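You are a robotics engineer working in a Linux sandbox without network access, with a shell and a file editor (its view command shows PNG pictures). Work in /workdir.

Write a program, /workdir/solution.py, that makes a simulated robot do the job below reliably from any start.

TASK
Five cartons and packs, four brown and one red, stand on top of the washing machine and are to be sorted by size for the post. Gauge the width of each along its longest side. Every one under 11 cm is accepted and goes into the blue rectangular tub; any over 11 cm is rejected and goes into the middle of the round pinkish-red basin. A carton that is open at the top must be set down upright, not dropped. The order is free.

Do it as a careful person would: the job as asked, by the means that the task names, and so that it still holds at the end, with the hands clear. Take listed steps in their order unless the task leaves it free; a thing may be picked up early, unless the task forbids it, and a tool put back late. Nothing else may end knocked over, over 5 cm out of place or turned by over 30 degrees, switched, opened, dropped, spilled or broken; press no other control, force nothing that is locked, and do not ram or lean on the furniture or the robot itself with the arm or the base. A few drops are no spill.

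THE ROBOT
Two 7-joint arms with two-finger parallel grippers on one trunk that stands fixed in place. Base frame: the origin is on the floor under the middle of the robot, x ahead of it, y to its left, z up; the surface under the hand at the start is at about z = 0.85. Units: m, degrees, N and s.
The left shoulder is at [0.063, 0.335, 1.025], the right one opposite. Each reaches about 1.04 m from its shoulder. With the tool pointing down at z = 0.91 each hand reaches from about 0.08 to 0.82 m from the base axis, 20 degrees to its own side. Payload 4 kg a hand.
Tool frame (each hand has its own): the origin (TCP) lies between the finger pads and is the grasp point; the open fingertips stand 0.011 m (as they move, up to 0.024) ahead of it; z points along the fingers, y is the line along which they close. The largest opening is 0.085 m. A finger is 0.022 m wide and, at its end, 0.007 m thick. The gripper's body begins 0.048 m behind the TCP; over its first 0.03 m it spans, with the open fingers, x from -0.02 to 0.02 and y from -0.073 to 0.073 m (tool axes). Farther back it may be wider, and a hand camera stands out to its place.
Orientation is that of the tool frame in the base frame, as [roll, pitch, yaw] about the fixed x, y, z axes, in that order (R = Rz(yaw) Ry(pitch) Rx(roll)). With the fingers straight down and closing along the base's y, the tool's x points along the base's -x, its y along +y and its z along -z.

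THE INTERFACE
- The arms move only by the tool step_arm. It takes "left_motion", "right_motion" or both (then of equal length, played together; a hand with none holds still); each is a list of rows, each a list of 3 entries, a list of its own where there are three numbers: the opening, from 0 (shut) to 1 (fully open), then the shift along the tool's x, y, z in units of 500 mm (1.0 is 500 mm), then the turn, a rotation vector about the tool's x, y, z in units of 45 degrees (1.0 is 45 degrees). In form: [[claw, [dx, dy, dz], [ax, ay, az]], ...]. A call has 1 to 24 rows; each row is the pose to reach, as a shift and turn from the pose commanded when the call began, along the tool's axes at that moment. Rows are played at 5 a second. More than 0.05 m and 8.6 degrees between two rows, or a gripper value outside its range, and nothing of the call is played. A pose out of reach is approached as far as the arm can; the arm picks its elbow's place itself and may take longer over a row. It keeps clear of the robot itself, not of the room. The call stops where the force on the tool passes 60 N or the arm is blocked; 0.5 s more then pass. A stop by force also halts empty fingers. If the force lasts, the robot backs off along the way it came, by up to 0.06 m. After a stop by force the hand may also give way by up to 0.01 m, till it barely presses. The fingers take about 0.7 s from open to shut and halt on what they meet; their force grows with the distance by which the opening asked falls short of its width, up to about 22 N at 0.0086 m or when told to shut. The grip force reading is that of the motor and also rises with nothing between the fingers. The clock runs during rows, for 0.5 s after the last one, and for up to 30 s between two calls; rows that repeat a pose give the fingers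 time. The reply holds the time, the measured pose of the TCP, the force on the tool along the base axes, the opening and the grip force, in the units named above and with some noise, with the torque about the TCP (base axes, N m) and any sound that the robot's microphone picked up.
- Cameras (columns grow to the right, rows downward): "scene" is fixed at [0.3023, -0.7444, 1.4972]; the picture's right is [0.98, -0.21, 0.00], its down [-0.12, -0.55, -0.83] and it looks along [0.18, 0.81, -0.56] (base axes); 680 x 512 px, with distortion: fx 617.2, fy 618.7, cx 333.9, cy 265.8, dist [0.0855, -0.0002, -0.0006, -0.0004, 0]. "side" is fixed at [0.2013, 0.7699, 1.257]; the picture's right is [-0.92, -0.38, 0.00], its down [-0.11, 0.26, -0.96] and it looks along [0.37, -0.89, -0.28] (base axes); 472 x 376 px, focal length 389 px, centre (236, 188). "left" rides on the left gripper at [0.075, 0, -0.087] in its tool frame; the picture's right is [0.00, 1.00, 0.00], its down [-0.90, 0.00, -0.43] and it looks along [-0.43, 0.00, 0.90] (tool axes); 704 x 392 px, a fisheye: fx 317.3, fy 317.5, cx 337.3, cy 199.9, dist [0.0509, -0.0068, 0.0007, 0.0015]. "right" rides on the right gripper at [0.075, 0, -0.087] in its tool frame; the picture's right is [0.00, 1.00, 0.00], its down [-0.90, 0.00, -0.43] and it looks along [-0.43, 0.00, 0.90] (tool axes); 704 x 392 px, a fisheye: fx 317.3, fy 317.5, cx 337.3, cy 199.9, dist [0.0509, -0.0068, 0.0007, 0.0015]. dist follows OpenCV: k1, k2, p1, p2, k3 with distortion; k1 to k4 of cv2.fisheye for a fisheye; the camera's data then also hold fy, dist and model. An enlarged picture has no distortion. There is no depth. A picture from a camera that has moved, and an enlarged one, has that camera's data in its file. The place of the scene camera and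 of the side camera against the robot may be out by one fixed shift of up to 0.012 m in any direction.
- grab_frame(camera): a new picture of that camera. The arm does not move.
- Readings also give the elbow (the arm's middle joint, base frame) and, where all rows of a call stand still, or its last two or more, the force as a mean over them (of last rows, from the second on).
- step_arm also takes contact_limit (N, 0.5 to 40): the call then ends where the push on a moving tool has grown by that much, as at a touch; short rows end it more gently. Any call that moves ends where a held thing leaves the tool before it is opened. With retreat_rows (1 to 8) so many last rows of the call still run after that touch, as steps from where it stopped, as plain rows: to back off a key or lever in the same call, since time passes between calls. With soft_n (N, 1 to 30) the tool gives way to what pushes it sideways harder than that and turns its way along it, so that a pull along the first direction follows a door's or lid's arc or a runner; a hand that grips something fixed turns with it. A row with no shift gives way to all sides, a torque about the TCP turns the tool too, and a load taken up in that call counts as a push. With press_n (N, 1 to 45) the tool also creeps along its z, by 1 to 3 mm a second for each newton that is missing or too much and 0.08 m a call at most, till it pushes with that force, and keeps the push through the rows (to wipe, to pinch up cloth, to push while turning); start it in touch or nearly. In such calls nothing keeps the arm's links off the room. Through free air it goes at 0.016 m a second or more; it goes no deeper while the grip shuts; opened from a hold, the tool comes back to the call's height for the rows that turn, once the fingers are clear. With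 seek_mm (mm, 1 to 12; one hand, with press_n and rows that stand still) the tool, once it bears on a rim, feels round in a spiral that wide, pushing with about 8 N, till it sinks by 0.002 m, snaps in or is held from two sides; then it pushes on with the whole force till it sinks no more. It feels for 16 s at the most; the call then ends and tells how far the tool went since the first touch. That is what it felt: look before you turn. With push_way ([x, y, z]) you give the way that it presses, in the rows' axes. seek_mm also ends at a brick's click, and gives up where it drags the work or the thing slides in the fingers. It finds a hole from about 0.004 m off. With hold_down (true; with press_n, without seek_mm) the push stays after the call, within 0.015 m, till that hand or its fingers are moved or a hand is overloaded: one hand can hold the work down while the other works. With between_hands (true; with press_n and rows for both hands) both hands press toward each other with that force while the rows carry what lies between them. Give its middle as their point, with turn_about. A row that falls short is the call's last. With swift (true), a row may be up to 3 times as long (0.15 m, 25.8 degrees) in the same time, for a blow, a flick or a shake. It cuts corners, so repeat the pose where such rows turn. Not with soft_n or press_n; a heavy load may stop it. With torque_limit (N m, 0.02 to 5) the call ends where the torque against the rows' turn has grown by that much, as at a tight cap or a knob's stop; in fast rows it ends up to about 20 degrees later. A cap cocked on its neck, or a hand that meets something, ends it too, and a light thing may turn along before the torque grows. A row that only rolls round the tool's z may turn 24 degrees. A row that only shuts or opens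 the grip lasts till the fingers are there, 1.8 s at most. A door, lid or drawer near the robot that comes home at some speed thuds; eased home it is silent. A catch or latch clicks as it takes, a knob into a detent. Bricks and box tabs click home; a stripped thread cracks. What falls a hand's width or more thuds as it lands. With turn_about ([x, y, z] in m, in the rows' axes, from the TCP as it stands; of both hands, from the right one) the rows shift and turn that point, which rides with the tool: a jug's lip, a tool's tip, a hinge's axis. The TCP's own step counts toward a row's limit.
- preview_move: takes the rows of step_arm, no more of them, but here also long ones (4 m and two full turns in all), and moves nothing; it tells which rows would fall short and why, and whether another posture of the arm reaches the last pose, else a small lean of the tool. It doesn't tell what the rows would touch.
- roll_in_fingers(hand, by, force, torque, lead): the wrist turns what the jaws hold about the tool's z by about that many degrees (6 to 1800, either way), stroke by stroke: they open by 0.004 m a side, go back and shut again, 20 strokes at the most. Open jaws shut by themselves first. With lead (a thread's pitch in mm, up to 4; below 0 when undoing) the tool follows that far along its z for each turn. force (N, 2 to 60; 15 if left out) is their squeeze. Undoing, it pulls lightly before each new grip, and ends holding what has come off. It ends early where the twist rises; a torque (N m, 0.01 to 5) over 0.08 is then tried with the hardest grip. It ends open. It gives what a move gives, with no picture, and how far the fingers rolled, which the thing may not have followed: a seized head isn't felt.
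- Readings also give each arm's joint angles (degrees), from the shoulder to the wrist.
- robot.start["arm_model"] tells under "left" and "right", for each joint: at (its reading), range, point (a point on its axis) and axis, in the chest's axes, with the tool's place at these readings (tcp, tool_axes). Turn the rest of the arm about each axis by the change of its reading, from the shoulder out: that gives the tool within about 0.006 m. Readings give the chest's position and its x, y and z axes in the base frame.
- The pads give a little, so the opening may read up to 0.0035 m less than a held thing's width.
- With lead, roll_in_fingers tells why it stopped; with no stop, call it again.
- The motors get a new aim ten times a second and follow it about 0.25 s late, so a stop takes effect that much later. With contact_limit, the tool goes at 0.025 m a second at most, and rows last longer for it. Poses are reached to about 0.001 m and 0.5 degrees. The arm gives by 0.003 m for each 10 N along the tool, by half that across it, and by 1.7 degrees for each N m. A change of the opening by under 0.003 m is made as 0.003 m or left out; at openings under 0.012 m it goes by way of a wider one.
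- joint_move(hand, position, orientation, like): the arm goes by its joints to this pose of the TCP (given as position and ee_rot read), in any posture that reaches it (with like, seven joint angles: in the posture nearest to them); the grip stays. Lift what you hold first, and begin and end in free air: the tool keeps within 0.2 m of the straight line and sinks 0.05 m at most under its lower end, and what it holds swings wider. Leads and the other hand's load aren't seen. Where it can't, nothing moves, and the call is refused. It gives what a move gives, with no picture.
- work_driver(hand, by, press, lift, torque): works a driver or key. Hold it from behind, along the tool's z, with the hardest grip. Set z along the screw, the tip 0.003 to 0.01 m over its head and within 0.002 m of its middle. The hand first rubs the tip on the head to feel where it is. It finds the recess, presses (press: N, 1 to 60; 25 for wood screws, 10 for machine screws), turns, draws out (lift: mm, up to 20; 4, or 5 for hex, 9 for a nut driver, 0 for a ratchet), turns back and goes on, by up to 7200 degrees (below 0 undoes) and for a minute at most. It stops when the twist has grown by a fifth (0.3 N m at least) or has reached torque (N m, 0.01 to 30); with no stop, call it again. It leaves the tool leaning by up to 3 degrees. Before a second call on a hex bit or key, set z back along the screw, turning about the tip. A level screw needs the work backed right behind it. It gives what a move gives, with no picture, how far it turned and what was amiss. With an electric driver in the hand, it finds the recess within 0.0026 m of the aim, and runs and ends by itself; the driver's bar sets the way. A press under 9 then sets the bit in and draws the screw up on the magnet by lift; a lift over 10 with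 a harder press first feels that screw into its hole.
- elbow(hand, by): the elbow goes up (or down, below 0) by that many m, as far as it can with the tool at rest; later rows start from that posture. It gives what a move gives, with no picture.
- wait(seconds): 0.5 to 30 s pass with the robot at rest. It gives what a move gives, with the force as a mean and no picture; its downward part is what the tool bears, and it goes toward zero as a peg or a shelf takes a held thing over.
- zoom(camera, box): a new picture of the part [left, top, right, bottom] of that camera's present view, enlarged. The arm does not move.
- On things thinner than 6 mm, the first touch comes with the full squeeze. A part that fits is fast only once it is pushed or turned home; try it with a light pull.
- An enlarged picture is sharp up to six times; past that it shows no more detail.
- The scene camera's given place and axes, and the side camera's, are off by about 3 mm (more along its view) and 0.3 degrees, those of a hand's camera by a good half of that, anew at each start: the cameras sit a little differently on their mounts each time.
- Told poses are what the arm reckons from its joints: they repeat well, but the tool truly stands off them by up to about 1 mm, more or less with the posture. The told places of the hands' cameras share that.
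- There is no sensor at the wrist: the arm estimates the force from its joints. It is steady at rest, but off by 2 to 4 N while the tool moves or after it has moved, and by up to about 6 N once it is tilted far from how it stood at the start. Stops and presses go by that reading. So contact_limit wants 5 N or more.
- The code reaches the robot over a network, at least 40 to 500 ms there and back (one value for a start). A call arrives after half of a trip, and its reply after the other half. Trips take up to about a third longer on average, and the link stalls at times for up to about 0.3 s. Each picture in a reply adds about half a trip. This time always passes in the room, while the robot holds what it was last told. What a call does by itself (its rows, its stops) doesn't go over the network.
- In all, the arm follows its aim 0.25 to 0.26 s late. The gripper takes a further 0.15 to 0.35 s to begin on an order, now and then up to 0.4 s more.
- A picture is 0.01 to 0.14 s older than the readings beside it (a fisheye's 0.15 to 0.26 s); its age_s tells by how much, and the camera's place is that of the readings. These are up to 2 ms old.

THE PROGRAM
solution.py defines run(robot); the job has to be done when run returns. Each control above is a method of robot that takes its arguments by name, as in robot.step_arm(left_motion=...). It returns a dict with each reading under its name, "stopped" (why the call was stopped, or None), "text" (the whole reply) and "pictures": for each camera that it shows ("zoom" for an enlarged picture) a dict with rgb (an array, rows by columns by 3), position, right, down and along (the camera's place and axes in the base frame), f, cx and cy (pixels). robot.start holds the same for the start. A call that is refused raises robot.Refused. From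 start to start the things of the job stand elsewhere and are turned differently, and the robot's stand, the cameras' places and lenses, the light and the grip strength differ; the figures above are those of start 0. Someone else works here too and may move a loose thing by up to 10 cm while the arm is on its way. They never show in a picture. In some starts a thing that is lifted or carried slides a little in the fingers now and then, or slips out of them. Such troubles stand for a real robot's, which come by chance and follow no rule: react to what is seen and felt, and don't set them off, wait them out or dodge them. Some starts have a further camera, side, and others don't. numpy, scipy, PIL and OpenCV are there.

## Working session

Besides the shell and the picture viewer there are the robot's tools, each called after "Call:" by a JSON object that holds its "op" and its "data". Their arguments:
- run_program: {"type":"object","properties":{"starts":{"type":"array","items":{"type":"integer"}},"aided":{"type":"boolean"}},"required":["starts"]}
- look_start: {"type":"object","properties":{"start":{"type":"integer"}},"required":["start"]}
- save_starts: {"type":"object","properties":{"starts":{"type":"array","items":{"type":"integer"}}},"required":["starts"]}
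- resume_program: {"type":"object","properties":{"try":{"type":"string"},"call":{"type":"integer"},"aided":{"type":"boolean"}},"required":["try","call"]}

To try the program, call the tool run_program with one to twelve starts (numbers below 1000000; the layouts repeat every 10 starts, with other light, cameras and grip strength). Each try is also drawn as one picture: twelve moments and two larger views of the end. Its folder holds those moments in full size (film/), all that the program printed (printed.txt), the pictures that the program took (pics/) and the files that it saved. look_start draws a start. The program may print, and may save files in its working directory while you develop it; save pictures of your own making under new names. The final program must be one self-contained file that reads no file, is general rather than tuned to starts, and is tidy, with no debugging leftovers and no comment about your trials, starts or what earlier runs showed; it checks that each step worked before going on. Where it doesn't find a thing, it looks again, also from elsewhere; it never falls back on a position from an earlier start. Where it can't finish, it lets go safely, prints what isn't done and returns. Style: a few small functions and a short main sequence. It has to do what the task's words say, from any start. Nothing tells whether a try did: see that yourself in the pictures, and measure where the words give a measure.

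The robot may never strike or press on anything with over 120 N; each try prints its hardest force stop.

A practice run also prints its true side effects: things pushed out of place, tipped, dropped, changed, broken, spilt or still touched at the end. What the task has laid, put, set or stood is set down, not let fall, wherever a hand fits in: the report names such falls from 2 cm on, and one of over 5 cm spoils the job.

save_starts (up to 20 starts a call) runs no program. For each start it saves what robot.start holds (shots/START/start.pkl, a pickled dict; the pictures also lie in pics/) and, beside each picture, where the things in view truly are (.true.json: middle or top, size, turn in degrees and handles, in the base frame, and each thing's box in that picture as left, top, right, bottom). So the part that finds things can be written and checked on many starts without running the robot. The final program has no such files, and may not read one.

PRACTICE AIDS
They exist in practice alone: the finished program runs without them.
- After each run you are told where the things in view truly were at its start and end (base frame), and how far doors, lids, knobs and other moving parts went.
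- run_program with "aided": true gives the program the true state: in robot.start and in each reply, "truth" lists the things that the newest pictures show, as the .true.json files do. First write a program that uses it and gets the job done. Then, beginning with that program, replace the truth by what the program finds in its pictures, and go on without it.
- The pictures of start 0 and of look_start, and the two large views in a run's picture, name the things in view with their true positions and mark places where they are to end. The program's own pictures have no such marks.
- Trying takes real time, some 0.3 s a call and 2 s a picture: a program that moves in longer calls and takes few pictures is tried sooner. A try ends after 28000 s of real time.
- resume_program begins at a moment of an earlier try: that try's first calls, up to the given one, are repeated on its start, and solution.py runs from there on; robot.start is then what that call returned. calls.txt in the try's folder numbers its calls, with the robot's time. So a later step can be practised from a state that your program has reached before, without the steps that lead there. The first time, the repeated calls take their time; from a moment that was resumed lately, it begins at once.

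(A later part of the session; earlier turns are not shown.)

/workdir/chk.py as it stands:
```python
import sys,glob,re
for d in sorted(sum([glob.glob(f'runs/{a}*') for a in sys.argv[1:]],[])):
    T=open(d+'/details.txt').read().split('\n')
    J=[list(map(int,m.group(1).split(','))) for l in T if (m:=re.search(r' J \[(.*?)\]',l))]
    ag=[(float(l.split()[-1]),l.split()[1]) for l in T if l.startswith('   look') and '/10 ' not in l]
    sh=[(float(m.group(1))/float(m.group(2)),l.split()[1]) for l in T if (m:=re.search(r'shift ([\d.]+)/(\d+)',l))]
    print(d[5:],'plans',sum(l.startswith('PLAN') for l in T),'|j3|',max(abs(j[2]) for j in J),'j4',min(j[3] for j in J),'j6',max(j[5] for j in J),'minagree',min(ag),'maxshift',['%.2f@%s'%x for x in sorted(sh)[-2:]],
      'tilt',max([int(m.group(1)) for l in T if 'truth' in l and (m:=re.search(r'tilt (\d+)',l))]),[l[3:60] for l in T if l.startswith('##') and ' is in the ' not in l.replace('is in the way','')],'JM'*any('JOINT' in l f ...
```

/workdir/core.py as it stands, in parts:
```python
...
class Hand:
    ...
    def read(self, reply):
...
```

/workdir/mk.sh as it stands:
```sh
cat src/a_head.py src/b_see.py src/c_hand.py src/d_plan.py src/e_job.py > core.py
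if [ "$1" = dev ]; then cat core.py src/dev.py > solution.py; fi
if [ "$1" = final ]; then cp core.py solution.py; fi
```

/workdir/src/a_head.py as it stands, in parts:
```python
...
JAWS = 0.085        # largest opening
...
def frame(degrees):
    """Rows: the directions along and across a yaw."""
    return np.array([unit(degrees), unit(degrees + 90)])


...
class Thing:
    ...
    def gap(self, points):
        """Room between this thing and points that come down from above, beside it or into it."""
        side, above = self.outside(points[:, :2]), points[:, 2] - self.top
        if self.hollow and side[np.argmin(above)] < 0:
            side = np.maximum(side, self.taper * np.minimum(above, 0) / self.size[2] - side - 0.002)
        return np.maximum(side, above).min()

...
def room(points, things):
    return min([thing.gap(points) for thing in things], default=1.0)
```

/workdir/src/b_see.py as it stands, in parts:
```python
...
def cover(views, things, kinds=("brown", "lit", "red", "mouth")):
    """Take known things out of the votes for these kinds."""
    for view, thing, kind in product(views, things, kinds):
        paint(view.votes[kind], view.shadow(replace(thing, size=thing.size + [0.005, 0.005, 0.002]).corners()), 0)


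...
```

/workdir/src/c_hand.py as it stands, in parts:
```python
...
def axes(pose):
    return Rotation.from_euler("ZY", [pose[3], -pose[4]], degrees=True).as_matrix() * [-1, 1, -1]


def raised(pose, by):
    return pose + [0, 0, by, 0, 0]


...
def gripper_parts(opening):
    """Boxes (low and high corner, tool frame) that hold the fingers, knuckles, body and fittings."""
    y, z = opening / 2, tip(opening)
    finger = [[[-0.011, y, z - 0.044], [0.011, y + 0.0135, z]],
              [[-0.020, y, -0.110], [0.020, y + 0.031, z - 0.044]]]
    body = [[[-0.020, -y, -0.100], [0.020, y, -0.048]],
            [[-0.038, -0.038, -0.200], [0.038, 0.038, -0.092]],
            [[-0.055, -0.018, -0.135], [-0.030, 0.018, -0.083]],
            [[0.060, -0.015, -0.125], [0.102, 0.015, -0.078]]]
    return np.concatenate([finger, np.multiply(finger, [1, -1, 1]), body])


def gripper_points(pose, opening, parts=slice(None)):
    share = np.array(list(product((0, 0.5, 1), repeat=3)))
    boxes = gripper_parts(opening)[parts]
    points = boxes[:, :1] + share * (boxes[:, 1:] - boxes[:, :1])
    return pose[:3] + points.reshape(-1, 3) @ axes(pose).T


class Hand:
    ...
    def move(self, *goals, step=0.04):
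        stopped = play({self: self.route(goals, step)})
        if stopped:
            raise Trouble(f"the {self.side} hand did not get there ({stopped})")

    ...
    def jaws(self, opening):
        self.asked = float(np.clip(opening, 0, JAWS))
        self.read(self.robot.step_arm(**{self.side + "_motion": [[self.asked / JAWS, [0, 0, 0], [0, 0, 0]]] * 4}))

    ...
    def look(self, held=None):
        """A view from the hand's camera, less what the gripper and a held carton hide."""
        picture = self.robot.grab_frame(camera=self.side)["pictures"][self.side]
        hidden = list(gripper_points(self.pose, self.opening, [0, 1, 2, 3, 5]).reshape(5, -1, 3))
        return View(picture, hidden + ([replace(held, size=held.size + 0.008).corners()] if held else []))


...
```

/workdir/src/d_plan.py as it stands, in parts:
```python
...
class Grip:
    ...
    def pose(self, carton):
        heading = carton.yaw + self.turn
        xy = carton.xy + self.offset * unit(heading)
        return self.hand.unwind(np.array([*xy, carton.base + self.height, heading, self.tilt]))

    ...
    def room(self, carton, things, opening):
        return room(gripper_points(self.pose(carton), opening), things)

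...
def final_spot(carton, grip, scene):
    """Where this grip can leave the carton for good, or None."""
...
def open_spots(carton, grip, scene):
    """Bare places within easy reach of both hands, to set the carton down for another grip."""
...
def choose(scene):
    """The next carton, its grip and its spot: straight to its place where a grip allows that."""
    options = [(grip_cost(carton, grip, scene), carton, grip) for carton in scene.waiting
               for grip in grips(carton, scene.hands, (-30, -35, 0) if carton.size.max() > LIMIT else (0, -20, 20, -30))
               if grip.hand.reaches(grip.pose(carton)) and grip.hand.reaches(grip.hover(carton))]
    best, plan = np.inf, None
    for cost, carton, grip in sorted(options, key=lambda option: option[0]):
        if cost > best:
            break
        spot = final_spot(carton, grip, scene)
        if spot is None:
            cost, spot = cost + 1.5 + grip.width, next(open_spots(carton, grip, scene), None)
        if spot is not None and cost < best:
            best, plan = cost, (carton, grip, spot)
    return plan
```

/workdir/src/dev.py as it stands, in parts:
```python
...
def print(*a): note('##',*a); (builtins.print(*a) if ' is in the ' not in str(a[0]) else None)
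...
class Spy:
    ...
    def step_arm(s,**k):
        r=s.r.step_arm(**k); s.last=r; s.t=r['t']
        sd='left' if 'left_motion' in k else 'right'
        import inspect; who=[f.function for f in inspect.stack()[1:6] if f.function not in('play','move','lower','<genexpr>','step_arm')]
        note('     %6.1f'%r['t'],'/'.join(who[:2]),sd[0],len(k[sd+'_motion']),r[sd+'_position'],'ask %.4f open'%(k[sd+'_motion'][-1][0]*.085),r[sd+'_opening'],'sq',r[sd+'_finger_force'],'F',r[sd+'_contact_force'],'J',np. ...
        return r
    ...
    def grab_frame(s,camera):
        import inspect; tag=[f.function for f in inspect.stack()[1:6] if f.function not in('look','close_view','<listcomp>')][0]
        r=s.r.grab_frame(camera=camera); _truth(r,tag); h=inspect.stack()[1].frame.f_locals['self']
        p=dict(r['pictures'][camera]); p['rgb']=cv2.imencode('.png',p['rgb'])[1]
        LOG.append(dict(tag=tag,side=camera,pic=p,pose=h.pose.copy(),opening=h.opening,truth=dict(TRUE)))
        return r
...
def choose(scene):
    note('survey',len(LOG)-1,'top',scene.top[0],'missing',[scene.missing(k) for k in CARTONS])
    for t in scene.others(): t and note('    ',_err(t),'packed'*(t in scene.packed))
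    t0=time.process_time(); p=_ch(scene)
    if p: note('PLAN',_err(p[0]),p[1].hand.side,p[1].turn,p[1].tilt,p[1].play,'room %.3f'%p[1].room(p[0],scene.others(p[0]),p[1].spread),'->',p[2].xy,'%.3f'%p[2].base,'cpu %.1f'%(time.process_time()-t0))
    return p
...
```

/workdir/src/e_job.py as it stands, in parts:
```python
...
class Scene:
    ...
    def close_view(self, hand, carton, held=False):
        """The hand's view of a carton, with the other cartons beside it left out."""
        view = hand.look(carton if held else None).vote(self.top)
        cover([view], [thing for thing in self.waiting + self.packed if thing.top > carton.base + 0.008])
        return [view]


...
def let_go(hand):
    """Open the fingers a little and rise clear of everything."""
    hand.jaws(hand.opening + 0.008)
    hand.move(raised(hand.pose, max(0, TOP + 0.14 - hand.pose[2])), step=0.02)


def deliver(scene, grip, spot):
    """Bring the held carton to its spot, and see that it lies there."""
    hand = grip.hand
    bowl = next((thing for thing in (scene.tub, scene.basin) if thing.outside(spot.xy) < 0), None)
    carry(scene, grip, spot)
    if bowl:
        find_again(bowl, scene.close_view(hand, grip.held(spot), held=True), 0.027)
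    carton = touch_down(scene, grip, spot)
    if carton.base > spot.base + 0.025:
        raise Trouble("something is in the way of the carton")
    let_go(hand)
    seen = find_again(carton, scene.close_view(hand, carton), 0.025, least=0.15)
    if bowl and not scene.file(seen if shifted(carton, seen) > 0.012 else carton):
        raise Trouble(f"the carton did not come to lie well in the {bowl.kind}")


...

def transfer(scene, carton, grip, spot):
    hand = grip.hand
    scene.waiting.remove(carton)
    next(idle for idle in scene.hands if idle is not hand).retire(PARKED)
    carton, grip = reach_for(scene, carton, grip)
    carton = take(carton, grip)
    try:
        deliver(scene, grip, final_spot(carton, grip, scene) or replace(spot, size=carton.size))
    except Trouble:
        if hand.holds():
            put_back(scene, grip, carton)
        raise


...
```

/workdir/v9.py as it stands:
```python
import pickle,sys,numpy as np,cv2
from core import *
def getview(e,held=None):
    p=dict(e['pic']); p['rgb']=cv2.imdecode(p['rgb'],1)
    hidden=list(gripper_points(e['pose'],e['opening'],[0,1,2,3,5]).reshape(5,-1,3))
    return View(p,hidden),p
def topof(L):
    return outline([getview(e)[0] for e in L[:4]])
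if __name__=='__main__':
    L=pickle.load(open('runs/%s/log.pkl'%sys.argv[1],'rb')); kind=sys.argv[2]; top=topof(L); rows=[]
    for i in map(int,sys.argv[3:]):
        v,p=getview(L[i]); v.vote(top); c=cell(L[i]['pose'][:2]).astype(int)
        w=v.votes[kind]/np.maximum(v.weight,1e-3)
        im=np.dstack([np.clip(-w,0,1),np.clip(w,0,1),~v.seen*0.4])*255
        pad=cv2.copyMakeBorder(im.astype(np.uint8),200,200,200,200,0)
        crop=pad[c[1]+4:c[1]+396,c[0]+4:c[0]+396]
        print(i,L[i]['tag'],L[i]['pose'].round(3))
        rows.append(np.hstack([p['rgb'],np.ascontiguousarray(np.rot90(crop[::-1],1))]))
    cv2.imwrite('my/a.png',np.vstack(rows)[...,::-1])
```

View /workdir/runs/012_start39/film.png

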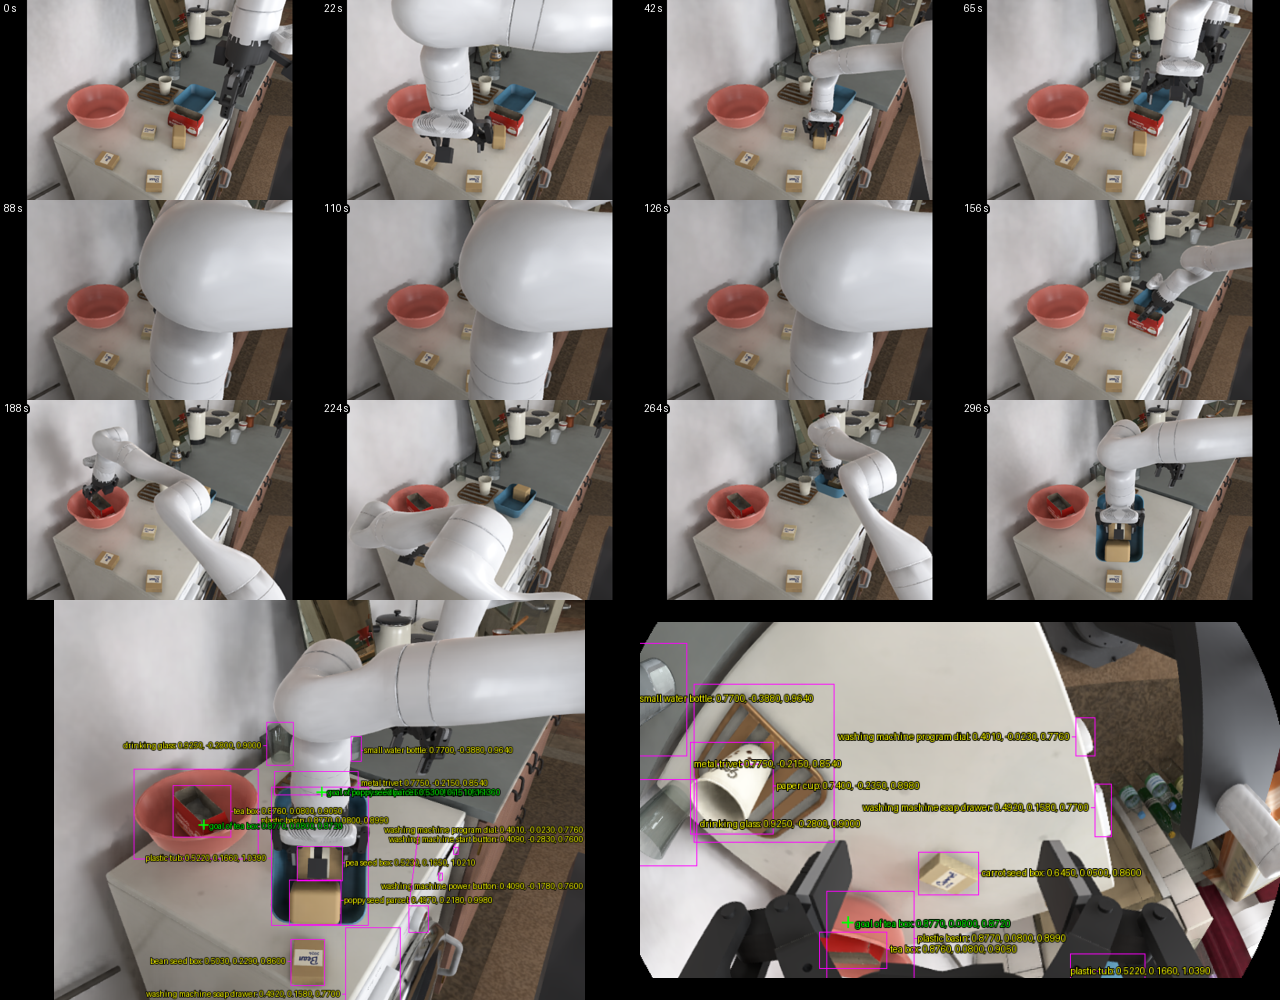

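```bash
cd /workdir && python chk.py 012; awk '/PLAN/{n++} n==4' runs/012_start39/details.txt | cut -c1-230 | head -32; for s in 26 27 25; do grep -B3 'tub is not' runs/012_start$s/details.txt | cut -c1-200; done
```

```text
012_start22 plans 6 |j3| 51 j4 30 j6 101 minagree (0.51, '43') maxshift ['0.25@39', '0.53@24'] tilt 0 []  []
012_start25 plans 7 |j3| 52 j4 31 j6 101 minagree (0.24, '49') maxshift ['0.40@14', '7.59@23'] tilt 3 ['the brown carton is not where it was expected', 'the tub is not where it was expected']  []
012_start26 plans 8 |j3| 61 j4 24 j6 96 minagree (0.24, '59') maxshift ['0.36@16', '0.38@57'] tilt 1 ['the tub is not where it was expected']  []
012_start27 plans 7 |j3| 49 j4 22 j6 103 minagree (0.22, '51') maxshift ['0.35@48', '0.45@56'] tilt 1 ['the tub is not where it was expected']  []
012_start38 plans 5 |j3| 53 j4 35 j6 100 minagree (0.34, '26') maxshift ['0.19@40', '0.34@16'] tilt 1 []  []
012_start39 plans 4 |j3| 50 j4 18 j6 105 minagree (0.35, '34') maxshift ['0.46@21', '1.08@34'] tilt 58 ['the brown carton is not where it was expected', 'not done: 3 brown of 4 not sorted']  []
PLAN brown xy [0.689 0.249] yaw 191 size [72. 52. 14.] base 0.850 | pea seed box err [-2.  0.] 0.4 left 270 -30 0.022 room 0.082 -> [ 0.5713 -0.2354] 0.854 cpu 3.2
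      210.7 retire/transfer r 7 [0.3007, -0.4797, 1.15] ask 0.0850 open 0.0848 sq 0.0 F [-1.1, 1.5, -1.7] J [-20, -5, 11, 92, 1, 93, -84] 
      214.5 reach_for/transfer l 15 [0.5824, 0.297, 1.0291] ask 0.0850 open 0.0852 sq 0.0 F [2.2, 2.1, 0.1] J [12, 24, 9, 80, 0, 67, -19] 
      218.2 reach_for/transfer l 14 [0.6873, 0.2562, 0.9901] ask 0.0850 open 0.0852 sq 0.0 F [-0.9, 0.9, -0.1] J [-18, 47, -24, 57, -13, 74, 84] 
   look 30 reach_for brown xy [0.694 0.248] yaw 192 size [72. 52. 14.] base 0.850 | pea seed box err [ 3. -1.] 0.6 shift 5.7/15 agree 0.65
      224.1 reach_for/transfer l 21 [0.6926, 0.2532, 0.8986] ask 0.0850 open 0.0852 sq 0.2 F [0.5, 3.3, -1.0] J [-18, 52, -24, 65, -13, 62, 88] 
   look 31 reach_for brown xy [0.693 0.248] yaw 191 size [72. 53. 14.] base 0.850 | pea seed box err [ 2. -1.] 0.3 shift 1.1/8 agree 0.53
      226.8 reach_for/transfer l 6 [0.6921, 0.2538, 0.8894] ask 0.0850 open 0.0852 sq 0.0 F [0.5, 1.0, 0.1] J [-18, 52, -24, 65, -12, 61, 88] 
      229.5 reach_for/transfer l 9 [0.6916, 0.2544, 0.8761] ask 0.0850 open 0.0852 sq 0.0 F [-0.6, 2.1, 0.4] J [-18, 54, -24, 65, -12, 61, 89] 
   look 32 reach_for brown xy [0.693 0.248] yaw 192 size [72. 53. 14.] base 0.850 | pea seed box err [ 2. -1.] 0.5 shift 0.3/10 agree 0.36
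      232.2 jaws/take l 4 [0.6917, 0.2545, 0.8762] ask 0.0710 open 0.0712 sq 0.1 F [0.5, 1.6, 0.8] J [-18, 54, -24, 66, -13, 60, 89] 
      234.0 jaws/clench l 4 [0.6917, 0.2546, 0.8764] ask 0.0678 open 0.0695 sq 3.9 F [0.4, 1.8, 1.1] J [-18, 54, -24, 66, -13, 60, 89] 
      236.1 jaws/clench l 4 [0.6917, 0.2546, 0.8766] ask 0.0646 open 0.0689 sq 14.9 F [0.5, 1.8, 1.6] J [-18, 54, -24, 66, -13, 60, 89] 
      238.4 carry/deliver l 7 [0.6916, 0.254, 0.9949] ask 0.0646 open 0.0689 sq 14.9 F [0.2, 2.5, -0.4] J [-17, 47, -22, 55, -14, 75, 84] 
      244.1 carry/deliver l 20 [0.573, -0.2289, 0.9926] ask 0.0646 open 0.0689 sq 14.5 F [1.6, 2.1, -0.4] J [32, 57, -21, 34, -6, 72, 54] 
   truth deliver pea seed box [0.691, 0.249, 0.86] 101.0 -> [0.573, -0.235, 0.976] 87.0 tilt 1 [0.966, 0.986]
   look 33 deliver tub xy [ 0.573 -0.229] yaw 87 size [200. 140.  55.] base 0.850 | plastic tub err [ 2. -1.] 0.0 shift 2.6/27 agree 0.94
      248.8 touch_down/deliver l 12 [0.5715, -0.224, 0.9459] ask 0.0646 open 0.0689 sq 14.1 F [-0.1, 2.3, 0.0] J [30, 57, -22, 43, -7, 64, 56] 
      252.1 touch_down/deliver l 12 [0.5725, -0.2227, 0.8913] ask 0.0646 open 0.0689 sq 14.6 F [-1.0, 3.0, -0.7] J [30, 60, -22, 48, -6, 56, 58] 
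      255.4 touch_down/deliver l 14 [0.5722, -0.2294, 0.8806] ask 0.0646 open 0.0689 sq 14.8 F [-0.3, 3.1, 0.9] J [30, 61, -22, 47, -6, 56, 59] stopped in row 12 (left hand): the force on the tool changed by as muc
      261.8 jaws/let_go l 4 [0.5716, -0.2289, 0.8806] ask 0.0769 open 0.0704 sq 0.0 F [1.0, 3.3, 1.0] J [30, 61, -22, 48, -6, 56, 59] 
      264.3 let_go/deliver l 8 [0.5715, -0.2289, 0.9897] ask 0.0769 open 0.0704 sq 0.0 F [1.7, 2.3, -2.3] J [32, 57, -21, 35, -6, 71, 54] 
   truth deliver plastic tub [0.571, -0.228, 0.877] -93.0 -> [0.572, -0.228, 0.986] -94.0 tilt 1 [0.957, 1.015]
   truth deliver pea seed box [0.573, -0.235, 0.976] 87.0 -> [0.571, -0.235, 0.972] 86.0 tilt 1 [0.962, 0.983]
   truth deliver poppy seed parcel [0.565, -0.289, 0.888] -4.0 -> [0.566, -0.289, 0.996] -4.0 tilt 1 [0.962, 1.03]
   look 34 deliver brown xy [ 0.545 -0.232] yaw -191 size [70. 51. 14.] base 0.854 | pea seed box err [-26.   3.] -6.7 shift 27.0/25 agree 0.35
## the brown carton is not where it was expected
      269.0 retire/withdraw l 16 [0.4824, -0.0482, 1.0769] ask 0.0850 open 0.0704 sq 0.1 F [1.0, 3.3, -5.9] J [54, 32, 16, 58, 0, 84, -55] 
      273.0 retire/withdraw l 15 [0.3996, 0.1195, 1.1596] ask 0.0850 open 0.0704 sq 0.1 F [1.2, 2.1, -6.5] J [57, 7, 34, 80, -9, 88, -138] 
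      276.9 survey/run l 11 [0.4004, 0.1202, 1.1602] ask 0.0850 open 0.0704 sq 0.1 F [0.2, 2.1, -5.1] J [56, 7, 34, 80, -9, 89, -138] 
   truth survey plastic tub [0.572, -0.228, 0.986] -94.0 -> [0.401, 0.117, 1.158] 116.0 tilt 39 [1.073, 1.243]
   truth survey pea seed box [0.571, -0.235, 0.972] 86.0 -> [0.401, 0.118, 1.14] -64.0 tilt 39 [1.116, 1.164]
      343.1 touch_down/put_back r 12 [0.5907, 0.0962, 0.9435] ask 0.0623 open 0.0692 sq 12.5 F [-1.9, -2.2, 1.1] J [24, 47, -18, 60, 0, 59, -139] 
      346.1 touch_down/put_back r 12 [0.5906, 0.0965, 0.8891] ask 0.0623 open 0.0692 sq 13.1 F [-3.4, 0.2, 0.4] J [24, 50, -17, 65, 0, 52, -137] 
      348.9 touch_down/put_back r 11 [0.5913, 0.0965, 0.8773] ask 0.0623 open 0.0692 sq 12.9 F [-4.9, -0.6, 5.2] J [24, 50, -17, 66, 0, 49, -137] 
## the tub is not where it was expected
      311.1 carry/put_back r 12 [0.7163, -0.022, 0.968] ask 0.0642 open 0.0688 sq 16.8 F [1.2, -4.2, 1.6] J [11, 57, -25, 36, 5, 76, 49] 
      315.5 touch_down/put_back r 19 [0.7175, -0.0233, 0.8882] ask 0.0642 open 0.0688 sq 16.8 F [1.6, -4.7, 0.4] J [10, 59, -24, 46, 6, 64, 50] 
      318.3 touch_down/put_back r 11 [0.7172, -0.0226, 0.8774] ask 0.0642 open 0.0688 sq 17.0 F [0.0, -2.8, 1.6] J [10, 60, -24, 47, 6, 63, 50] stopped in row 11 (right hand): the force on the tool ch
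## the tub is not where it was expected
      294.6 carry/put_back r 20 [0.5166, 0.1899, 0.967] ask 0.0639 open 0.0683 sq 17.4 F [-0.1, -1.3, -0.5] J [54, 49, 31, 52, -42, 75, -112] 
      298.8 touch_down/put_back r 18 [0.5188, 0.1891, 0.8886] ask 0.0639 open 0.0683 sq 17.2 F [0.6, -2.1, 0.4] J [54, 53, 30, 60, -45, 66, -106] 
      301.6 touch_down/put_back r 11 [0.5178, 0.19, 0.8778] ask 0.0639 open 0.0683 sq 17.8 F [-1.0, -1.5, 0.8] J [55, 54, 30, 61, -46, 64, -106] stopped in row 11 (right hand): the force on the tool c
## the tub is not where it was expected
```

```bash
cd /workdir && python - <<'E'
import glob,re
for d in sorted(glob.glob('runs/00[78]*')+glob.glob('runs/012*')):
    T=open(d+'/details.txt').read().split('\n'); plan=None; out=[]
    for i,l in enumerate(T):
        if l.startswith('PLAN'): plan=re.search(r'(left|right) (\d+) (-?\d+) ',l).groups(),l.split('|')[1].split()[0]
        if 'jaws/let_go' in l and plan[1] not in('tea','poppy'):
            m=re.search(r'\[(.*?)\] ask ([\d.]+) open ([\d.]+)',l); p=eval(m.group(1))
            if p[2]<0.89 and p[1]<-0.13:
                tub=[re.search(r'tub (\[.*?\]).*-> (\[.*?\])',x).groups() for x in T[i:i+6] if 'truth' in x and 'plastic tub' in x]
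                mv=[round(1000*(b-a)) for a,b in zip(*map(eval,tub[0]))] if tub else ''
                out.append((abs(int(plan[0][2])),p[2],round(1000*(float(m.group(3))-float(m.group(2))),1),mv))
    print(d[5:],out)
E
python v9.py 012_start25 tub 49; cp my/a.png my/b.png; python v9.py 012_start26 tub 59; python -c "
import cv2,numpy as np; cv2.imwrite('my/a.png',np.vstack([cv2.imread('my/b.png'),cv2.imread('my/a.png')]))"
```

```text
007_start0 [(0, 0.8787, 0.3, ''), (0, 0.8785, 0.3, '')]
007_start8 [(0, 0.886, 0.2, [2, 0, 0]), (30, 0.8834, 0.4, '')]
007_start9 [(0, 0.8771, 0.4, ''), (20, 0.8807, 0.4, '')]
008_start21 [(20, 0.8857, 0.6, [2, -1, 0]), (20, 0.882, 0.6, '')]
008_start22 [(20, 0.8798, 0.0, [-1, -2, 0]), (0, 0.8757, 0.9, '')]
008_start23 [(0, 0.878, 0.4, ''), (0, 0.8771, 0.4, '')]
008_start24 [(0, 0.8775, 0.4, ''), (30, 0.8809, -6.4, [-11, -1, 0])]
008_start25 [(0, 0.8781, 0.7, ''), (0, 0.8776, 0.4, '')]
008_start26 []
008_start27 [(20, 0.8802, 0.4, ''), (0, 0.8771, 0.4, '')]
008_start30 [(0, 0.879, 0.4, ''), (0, 0.8784, 0.4, '')]
008_start38 [(0, 0.8791, 0.0, ''), (20, 0.8814, 1.1, '')]
008_start39 [(20, 0.881, 1.1, '')]
012_start22 [(20, 0.8798, 0.3, [-1, -2, 0]), (0, 0.8763, 0.3, '')]
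012_start25 [(0, 0.8783, 0.4, ''), (0, 0.8779, 0.7, '')]
012_start26 [(0, 0.8791, 0.4, ''), (0, 0.8789, 0.4, '')]
012_start27 [(0, 0.8788, 0.8, ''), (0, 0.8767, 0.4, '')]
012_start38 [(0, 0.8786, 0.4, ''), (30, 0.8825, 0.8, '')]
012_start39 [(30, 0.8806, -6.5, [1, 0, 109])]
49 deliver [   0.459   -0.311    0.964 -183.935   20.2  ]
59 deliver [ 5.53000e-01 -2.20000e-01  9.95000e-01 -2.76666e+02  2.01000e+01]
```

View /workdir/my/a.png

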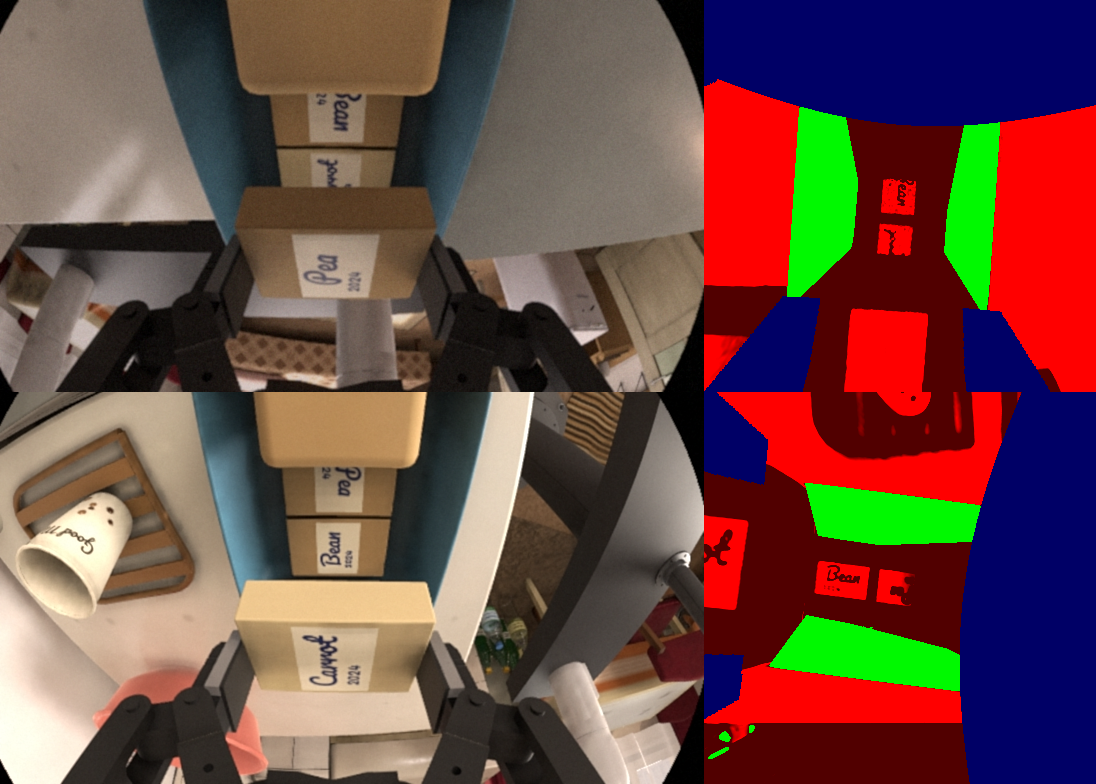

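```bash
cd /workdir && python - <<'E'
def sub(f,a,b):
    s=open(f).read(); assert s.count(a)==1,(f,a,s.count(a)); open(f,'w').write(s.replace(a,b))
A,B,C,D,E='src/a_head.py','src/b_see.py','src/c_hand.py','src/d_plan.py','src/e_job.py'
sub(A,"side = np.maximum(side, self.taper * np.minimum(above, 0) / self.size[2] - side - 0.002)","side = self.taper * np.minimum(above, 0) / self.size[2] - side - 0.002")
sub(C,'''              [[-0.020, y, -0.110], [0.020, y + 0.031, z - 0.044]]]
    body = [[[-0.020, -y, -0.100], [0.020, y, -0.048]],
            [[-0.038, -0.038, -0.200], [0.038, 0.038, -0.092]],
''','''              [[-0.020, y, z - 0.052], [0.020, y + 0.024, z - 0.044]],
              [[-0.020, y, -0.110], [0.020, y + 0.031, z - 0.052]]]
    body = [[[-0.038, -0.038, -0.200], [0.038, 0.038, -0.092]],
            [[-0.020, -y, -0.100], [0.020, y, -0.048]],
''')
sub(C,'''def gripper_points(pose, opening, parts=slice(None)):
    share = np.array(list(product((0, 0.5, 1), repeat=3)))
    boxes = gripper_parts(opening)[parts]
    points = boxes[:, :1] + share * (boxes[:, 1:] - boxes[:, :1])
    return pose[:3] + points.reshape(-1, 3) @ axes(pose).T
''','''def gripper_points(pose, opening):
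    """Points on each part of the gripper, in the base frame."""
    low, high = gripper_parts(opening).swapaxes(0, 1)[:, :, None]
    return pose[:3] + (low + list(product((0, 0.5, 1), repeat=3)) * (high - low)) @ axes(pose).T
''')
sub(C,"hidden = list(gripper_points(self.pose, self.opening, [0, 1, 2, 3, 5]).reshape(5, -1, 3))","hidden = list(gripper_points(self.pose, self.opening)[:7])")
sub(D,"room(gripper_points(self.pose(carton), opening), things)","room(gripper_points(self.pose(carton), opening).reshape(-1, 3), things)")
sub(D,'''    """The next carton, its grip and its spot: straight to its place where a grip allows that."""''','''    """The next carton and its grip; one that takes it straight to its place, where there is one."""''')
sub(D,"best, plan = cost, (carton, grip, spot)","best, plan = cost, (carton, grip)")
sub(E,'''    """Open the fingers a little and rise clear of everything."""
    hand.jaws(hand.opening + 0.008)
''','''    """Open the fingers a little and rise clear of everything; knuckles that jam on a rim are freed first."""
    free = min(JAWS, hand.opening + 0.008)
    hand.jaws(free)
    if hand.opening < free - 0.003:
        hand.jaws(hand.opening)
        hand.move(raised(hand.pose, 0.008), step=0.004)
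        hand.jaws(free)
''')
sub(E,"def transfer(scene, carton, grip, spot):","def transfer(scene, carton, grip):")
sub(E,"final_spot(carton, grip, scene) or replace(spot, size=carton.size))","final_spot(carton, grip, scene) or next(open_spots(carton, grip, scene), carton))")
sub(E,'''        return [view]
''','''        cover([view], self.packed, ["tub"])
        return [view]
''')
sub(E,"held=True), 0.027)","held=True), 0.027, least=0.15)")
sub('src/dev.py',",'->',p[2].xy,'%.3f'%p[2].base,'cpu",",'cpu")
sub('v9.py',"list(gripper_points(e['pose'],e['opening'],[0,1,2,3,5]).reshape(5,-1,3))","list(gripper_points(e['pose'],e['opening'])[:7])")
E
sh mk.sh dev; grep -n ' 255.4 ' runs/012_start39/calls.txt; cat >> solution.py <<'E'
def run(robot):
    h=Hand(Spy(robot),'left'); let_go(h); print(h.opening,h.pose); h.look()
E
```

```text
102:102 255.4 s step_arm
```

Call:
{"op": "resume_program", "data": {"try": "012_start39", "call": 102, "aided": true}}

```text
start 39: the program ran to its end; ended at 275 s after 6 calls; force stops 0; side effects: blue tray was pushed out of place; blue tray is still touched; picture: runs/013_start39/film.png
truly, at the start (base frame, m): tea box middle [0.54, -0.07, 0.889], turned 0.0 degrees; plastic basin middle [0.879, 0.079, 0.899], turned -179.0 degrees; bean seed box middle [0.503, 0.229, 0.86], turned 30.0 degrees; plastic tub middle [0.57, -0.225, 0.877], turned -92.0 degrees; pea seed box middle [0.691, 0.249, 0.86], turned 101.0 degrees; carrot seed box middle [0.645, 0.05, 0.86], turned -157.0 degrees; poppy seed parcel middle [0.519, 0.03, 0.884], turned -63.0 degrees; washing machine power button middle [0.409, -0.178, 0.76], slid to -0.0 (shut 0.0, open 0.002); washing machine start button middle [0.409, -0.283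, 0.76], slid to -0.0 (shut 0.0, open 0.002); washing machine program dial middle [0.401, -0.023, 0.776], turned to -0.0 degrees (shut 0.0, open 315.0); paper cup middle [0.74, -0.235, 0.898], turned -10.0 degrees; bottle cap middle [0.77, -0.388, 1.064], turned -20.0 degrees
truly, at the end (base frame, m): tea box middle [0.876, 0.08, 0.905], turned -18.0 degrees; plastic basin middle [0.877, 0.08, 0.899], turned -179.0 degrees; bean seed box middle [0.503, 0.229, 0.86], turned 30.0 degrees; plastic tub middle [0.572, -0.227, 0.986], turned -94.0 degrees; pea seed box middle [0.571, -0.234, 0.973], turned 86.0 degrees; carrot seed box middle [0.645, 0.05, 0.86], turned -157.0 degrees; poppy seed parcel middle [0.566, -0.289, 0.996], turned -4.0 degrees; paper cup middle [0.74, -0.235, 0.898], turned -10.0 degrees; metal trivet middle [0.775, -0.215, 0.854], turned 4.0 degrees; small water bottle middle [0.77, -0.388, 0.964], turned -20.0 degrees; bottle cap middle [0.77, -0.388, 1.064], turned -20.0 degrees; washing machine power button middle [0.409, -0.178, 0.76], slid to -0.0 (shut 0.0, open 0.002); washing machine program dial middle [0.401, -0.023, 0.776], turned to -0.0 degrees (shut 0.0, open 315.0); drinking glass middle [0.925, -0.28, 0.9], turned 0.0 degrees
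truly, parts that move: washing machine power button slides from 0 (shut) to 2 (open) mm: -0 at the start, -0 to -0 on the way, -0 at the end; washing machine start button slides from 0 (shut) to 2 (open) mm: -0 at the start, -0 to -0 on the way, -0 at the end; washing machine program dial turns from 0 (shut) to 315 (open) degrees: -0 at the start, -0 to -0 on the way, -0 at the end; washing machine soap drawer slides from 0 (shut) to 200 (open) mm: 0 at the start, 0 to 0 on the way, 0 at the end
0.0704 [  0.5713  -0.2288   0.99    85.8    -30.    ]
```

```bash
cd /workdir && cut -c1-200 runs/013_start39/details.txt; grep -A8 'jaws/let_go' runs/008_start24/details.txt | grep -A8 '0.8809' | cut -c1-200; cat > solution.py <<'E'
def run(robot):
    def step(o,n=4,dz=0):
        r=robot.step_arm(left_motion=[[o/0.085,[0,0,dz],[0,0,0]]]*n); print(o,r['t'],r['left_opening'],r['left_finger_force'],r['left_position'],r['stopped'],[l for l in r['text'].split('\n')[1:] if not l.startswith(('left_','right_','chest','left joints'))])
    step(0.074); step(0.077); step(0.069); step(0.066); step(0.073)
    robot.grab_frame(camera='left'); robot.zoom(camera='left',box=[60,150,360,392])
E
```

```text
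      261.8 jaws/let_go l 4 [0.5716, -0.2289, 0.8806] ask 0.0769 open 0.0704 sq 0.0 F [1.0, 3.3, 1.0] J [30, 61, -22, 48, -6, 56, 59] 
      263.5 jaws/let_go l 4 [0.5716, -0.2289, 0.8806] ask 0.0704 open 0.0704 sq 0.1 F [0.8, 3.3, 0.8] J [30, 61, -22, 48, -6, 56, 59] 
      265.3 let_go/run l 5 [0.5717, -0.229, 0.8879] ask 0.0704 open 0.0704 sq 0.0 F [0.2, 2.5, -0.5] J [30, 60, -22, 47, -6, 57, 58] 
      271.8 jaws/let_go l 4 [0.5718, -0.229, 0.8877] ask 0.0769 open 0.0704 sq 0.0 F [0.2, 2.6, -0.4] J [30, 60, -22, 47, -6, 57, 58] 
      274.2 let_go/run l 8 [0.5713, -0.2288, 0.99] ask 0.0769 open 0.0704 sq 0.1 F [-0.1, 2.2, -3.9] J [32, 57, -22, 35, -6, 71, 54] 
## 0.0704 [  0.5713  -0.2288   0.99    85.8    -30.    ]
      310.2 jaws/let_go l 4 [0.4411, -0.2349, 0.8809] ask 0.0772 open 0.0708 sq 0.0 F [-1.3, -2.5, 0.8] 
      312.5 let_go/deliver l 7 [0.4406, -0.2354, 0.9696] ask 0.0772 open 0.0776 sq 0.2 F [1.6, -2.0, -1.1] 
   truth deliver bean seed box [0.445, -0.234, 0.95] -170.0 -> [0.435, -0.234, 0.864] -169.0 tilt 0 [0.854, 0.874]
   truth deliver plastic tub [0.499, -0.223, 0.877] 9.0 -> [0.488, -0.224, 0.877] 9.0 tilt 0 [0.85, 0.905]
   truth deliver pea seed box [0.506, -0.223, 0.864] 10.0 -> [0.493, -0.225, 0.864] 10.0 tilt 0 [0.854, 0.874]
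   truth deliver poppy seed parcel [0.558, -0.214, 0.888] 100.0 -> [0.549, -0.215, 0.888] 100.0 tilt 0 [0.854, 0.922]
   look 43 deliver brown xy [ 0.448 -0.232] yaw 99 size [70. 53. 18.] base 0.853 | bean seed box err [13.  2.] -2.3 shift 2.6/25 agree 0.43
## a brown carton of 7.0 cm is in the tub
      315.3 jaws/withdraw l 4 [0.4404, -0.2353, 0.9692] ask 0.0850 open 0.0852 sq 0.0 F [1.9, -1.9, -1.0] 
```

Call:
{"op": "resume_program", "data": {"try": "012_start39", "call": 102}}

```text
start 39: the program ran to its end; ended at 271 s after 7 calls; force stops 0; side effects: blue tray is still touched; picture: runs/014_start39/film.png
truly, at the start (base frame, m): tea box middle [0.54, -0.07, 0.889], turned 0.0 degrees; plastic basin middle [0.879, 0.079, 0.899], turned -179.0 degrees; bean seed box middle [0.503, 0.229, 0.86], turned 30.0 degrees; plastic tub middle [0.57, -0.225, 0.877], turned -92.0 degrees; pea seed box middle [0.691, 0.249, 0.86], turned 101.0 degrees; carrot seed box middle [0.645, 0.05, 0.86], turned -157.0 degrees; poppy seed parcel middle [0.519, 0.03, 0.884], turned -63.0 degrees; washing machine power button middle [0.409, -0.178, 0.76], slid to -0.0 (shut 0.0, open 0.002); washing machine start button middle [0.409, -0.283, 0.76], slid to -0.0 (shut 0.0, open 0.002); washing machine program dial middle [0.401, -0.023, 0.776], turned to -0.0 degrees (shut 0.0, open 315.0); paper cup middle [0.74, -0.235, 0.898], turned -10.0 degrees; bottle cap middle [0.77, -0.388, 1.064], turned -20.0 degrees
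truly, at the end (base frame, m): tea box middle [0.876, 0.08, 0.905], turned -18.0 degrees; plastic basin middle [0.877, 0.08, 0.899], turned -179.0 degrees; bean seed box middle [0.503, 0.229, 0.86], turned 30.0 degrees; plastic tub middle [0.572, -0.228, 0.877], turned -94.0 degrees; pea seed box middle [0.571, -0.235, 0.864], turned 86.0 degrees; carrot seed box middle [0.645, 0.05, 0.86], turned -157.0 degrees; poppy seed parcel middle [0.566, -0.289, 0.888], turned -4.0 degrees; paper cup middle [0.74, -0.235, 0.898], turned -10.0 degrees; metal trivet middle [0.775, -0.215, 0.854], turned 4.0 degrees; small water bottle middle [0.77, -0.388, 0.964], turned -20.0 degrees; washing machine program dial middle [0.401, -0.023, 0.776], turned to -0.0 degrees (shut 0.0, open 315.0); bottle cap middle [0.77, -0.388, 1.064], turned -20.0 degrees; drinking glass middle [0.925, -0.28, 0.9], turned 0.0 degrees; washing machine soap drawer middle [0.492, 0.158, 0.77], slid to 0.0 (shut 0.0, open 0.2)
truly, parts that move: washing machine power button slides from 0 (shut) to 2 (open) mm: -0 at the start, -0 to -0 on the way, -0 at the end; washing machine start button slides from 0 (shut) to 2 (open) mm: -0 at the start, -0 to -0 on the way, -0 at the end; washing machine program dial turns from 0 (shut) to 315 (open) degrees: -0 at the start, -0 to -0 on the way, -0 at the end; washing machine soap drawer slides from 0 (shut) to 200 (open) mm: 0 at the start, 0 to 0 on the way, 0 at the end
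0.074 257.4 0.0704 0.0 [0.5716, -0.2289, 0.8806] None []
0.077 264.0 0.0704 0.1 [0.5716, -0.2289, 0.8806] None []
0.069 265.8 0.0695 2.8 [0.5717, -0.2289, 0.8808] None []
0.066 267.9 0.0692 11.7 [0.5717, -0.2288, 0.8811] None []
0.073 269.9 0.0704 0.0 [0.5718, -0.2287, 0.8808] None []
```

```bash
cd /workdir && sed -i 's/        hand.jaws(hand.opening)$/        hand.jaws(hand.opening - 0.004)/; s/hand.move(raised(hand.pose, 0.008), step=0.004)/hand.move(raised(hand.pose, 0.007), step=0.004)/' src/e_job.py && sh mk.sh dev && cat >> solution.py <<'E'
def run(robot):
    h=Hand(Spy(robot),'left'); let_go(h); print(h.opening,h.pose); h.look()
E
```

```text
(no output)
```

Call:
{"op": "resume_program", "data": {"try": "012_start39", "call": 102}}

```text
start 39: the program ran to its end; ended at 270 s after 6 calls; force stops 0; side effects: none; picture: runs/015_start39/film.png
truly, at the start (base frame, m): tea box middle [0.54, -0.07, 0.889], turned 0.0 degrees; plastic basin middle [0.879, 0.079, 0.899], turned -179.0 degrees; bean seed box middle [0.503, 0.229, 0.86], turned 30.0 degrees; plastic tub middle [0.57, -0.225, 0.877], turned -92.0 degrees; pea seed box middle [0.691, 0.249, 0.86], turned 101.0 degrees; carrot seed box middle [0.645, 0.05, 0.86], turned -157.0 degrees; poppy seed parcel middle [0.519, 0.03, 0.884], turned -63.0 degrees; washing machine power button middle [0.409, -0.178, 0.76], slid to -0.0 (shut 0.0, open 0.002); washing machine start button middle [0.409, -0.283, 0.76], slid to -0.0 (shut 0.0, open 0.002); washing machine program dial middle [0.401, -0.023, 0.776], turned to -0.0 degrees (shut 0.0, open 315.0); paper cup middle [0.74, -0.235, 0.898], turned -10.0 degrees; bottle cap middle [0.77, -0.388, 1.064], turned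 -20.0 degrees
truly, at the end (base frame, m): tea box middle [0.876, 0.08, 0.905], turned -18.0 degrees; plastic basin middle [0.877, 0.08, 0.899], turned -179.0 degrees; bean seed box middle [0.503, 0.229, 0.86], turned 30.0 degrees; plastic tub middle [0.572, -0.228, 0.877], turned -94.0 degrees; pea seed box middle [0.572, -0.235, 0.864], turned 86.0 degrees; carrot seed box middle [0.645, 0.05, 0.86], turned -157.0 degrees; poppy seed parcel middle [0.566, -0.289, 0.888], turned -4.0 degrees; paper cup middle [0.74, -0.235, 0.898], turned -10.0 degrees; metal trivet middle [0.775, -0.215, 0.854], turned 4.0 degrees; small water bottle middle [0.77, -0.388, 0.964], turned -20.0 degrees; bottle cap middle [0.77, -0.388, 1.064], turned -20.0 degrees; washing machine power button middle [0.409, -0.178, 0.76], slid to -0.0 (shut 0.0, open 0.002); washing machine program dial middle [0.401, -0.023, 0.776], turned to -0.0 degrees (shut 0.0, open 315.0); drinking glass middle [0.925, -0.28, 0.9], turned 0.0 degrees
truly, parts that move: washing machine power button slides from 0 (shut) to 2 (open) mm: -0 at the start, -0 to -0 on the way, -0 at the end; washing machine start button slides from 0 (shut) to 2 (open) mm: -0 at the start, -0 to -0 on the way, -0 at the end; washing machine program dial turns from 0 (shut) to 315 (open) degrees: -0 at the start, -0 to -0 on the way, -0 at the end; washing machine soap drawer slides from 0 (shut) to 200 (open) mm: 0 at the start, 0 to 0 on the way, 0 at the end
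0.0775 [  0.5721  -0.2286   0.9906  85.8497 -30.2001]
```

```bash
cd /workdir && sh mk.sh dev && python -c "import solution"; rm -f details.txt
```

```text
(no output)
```

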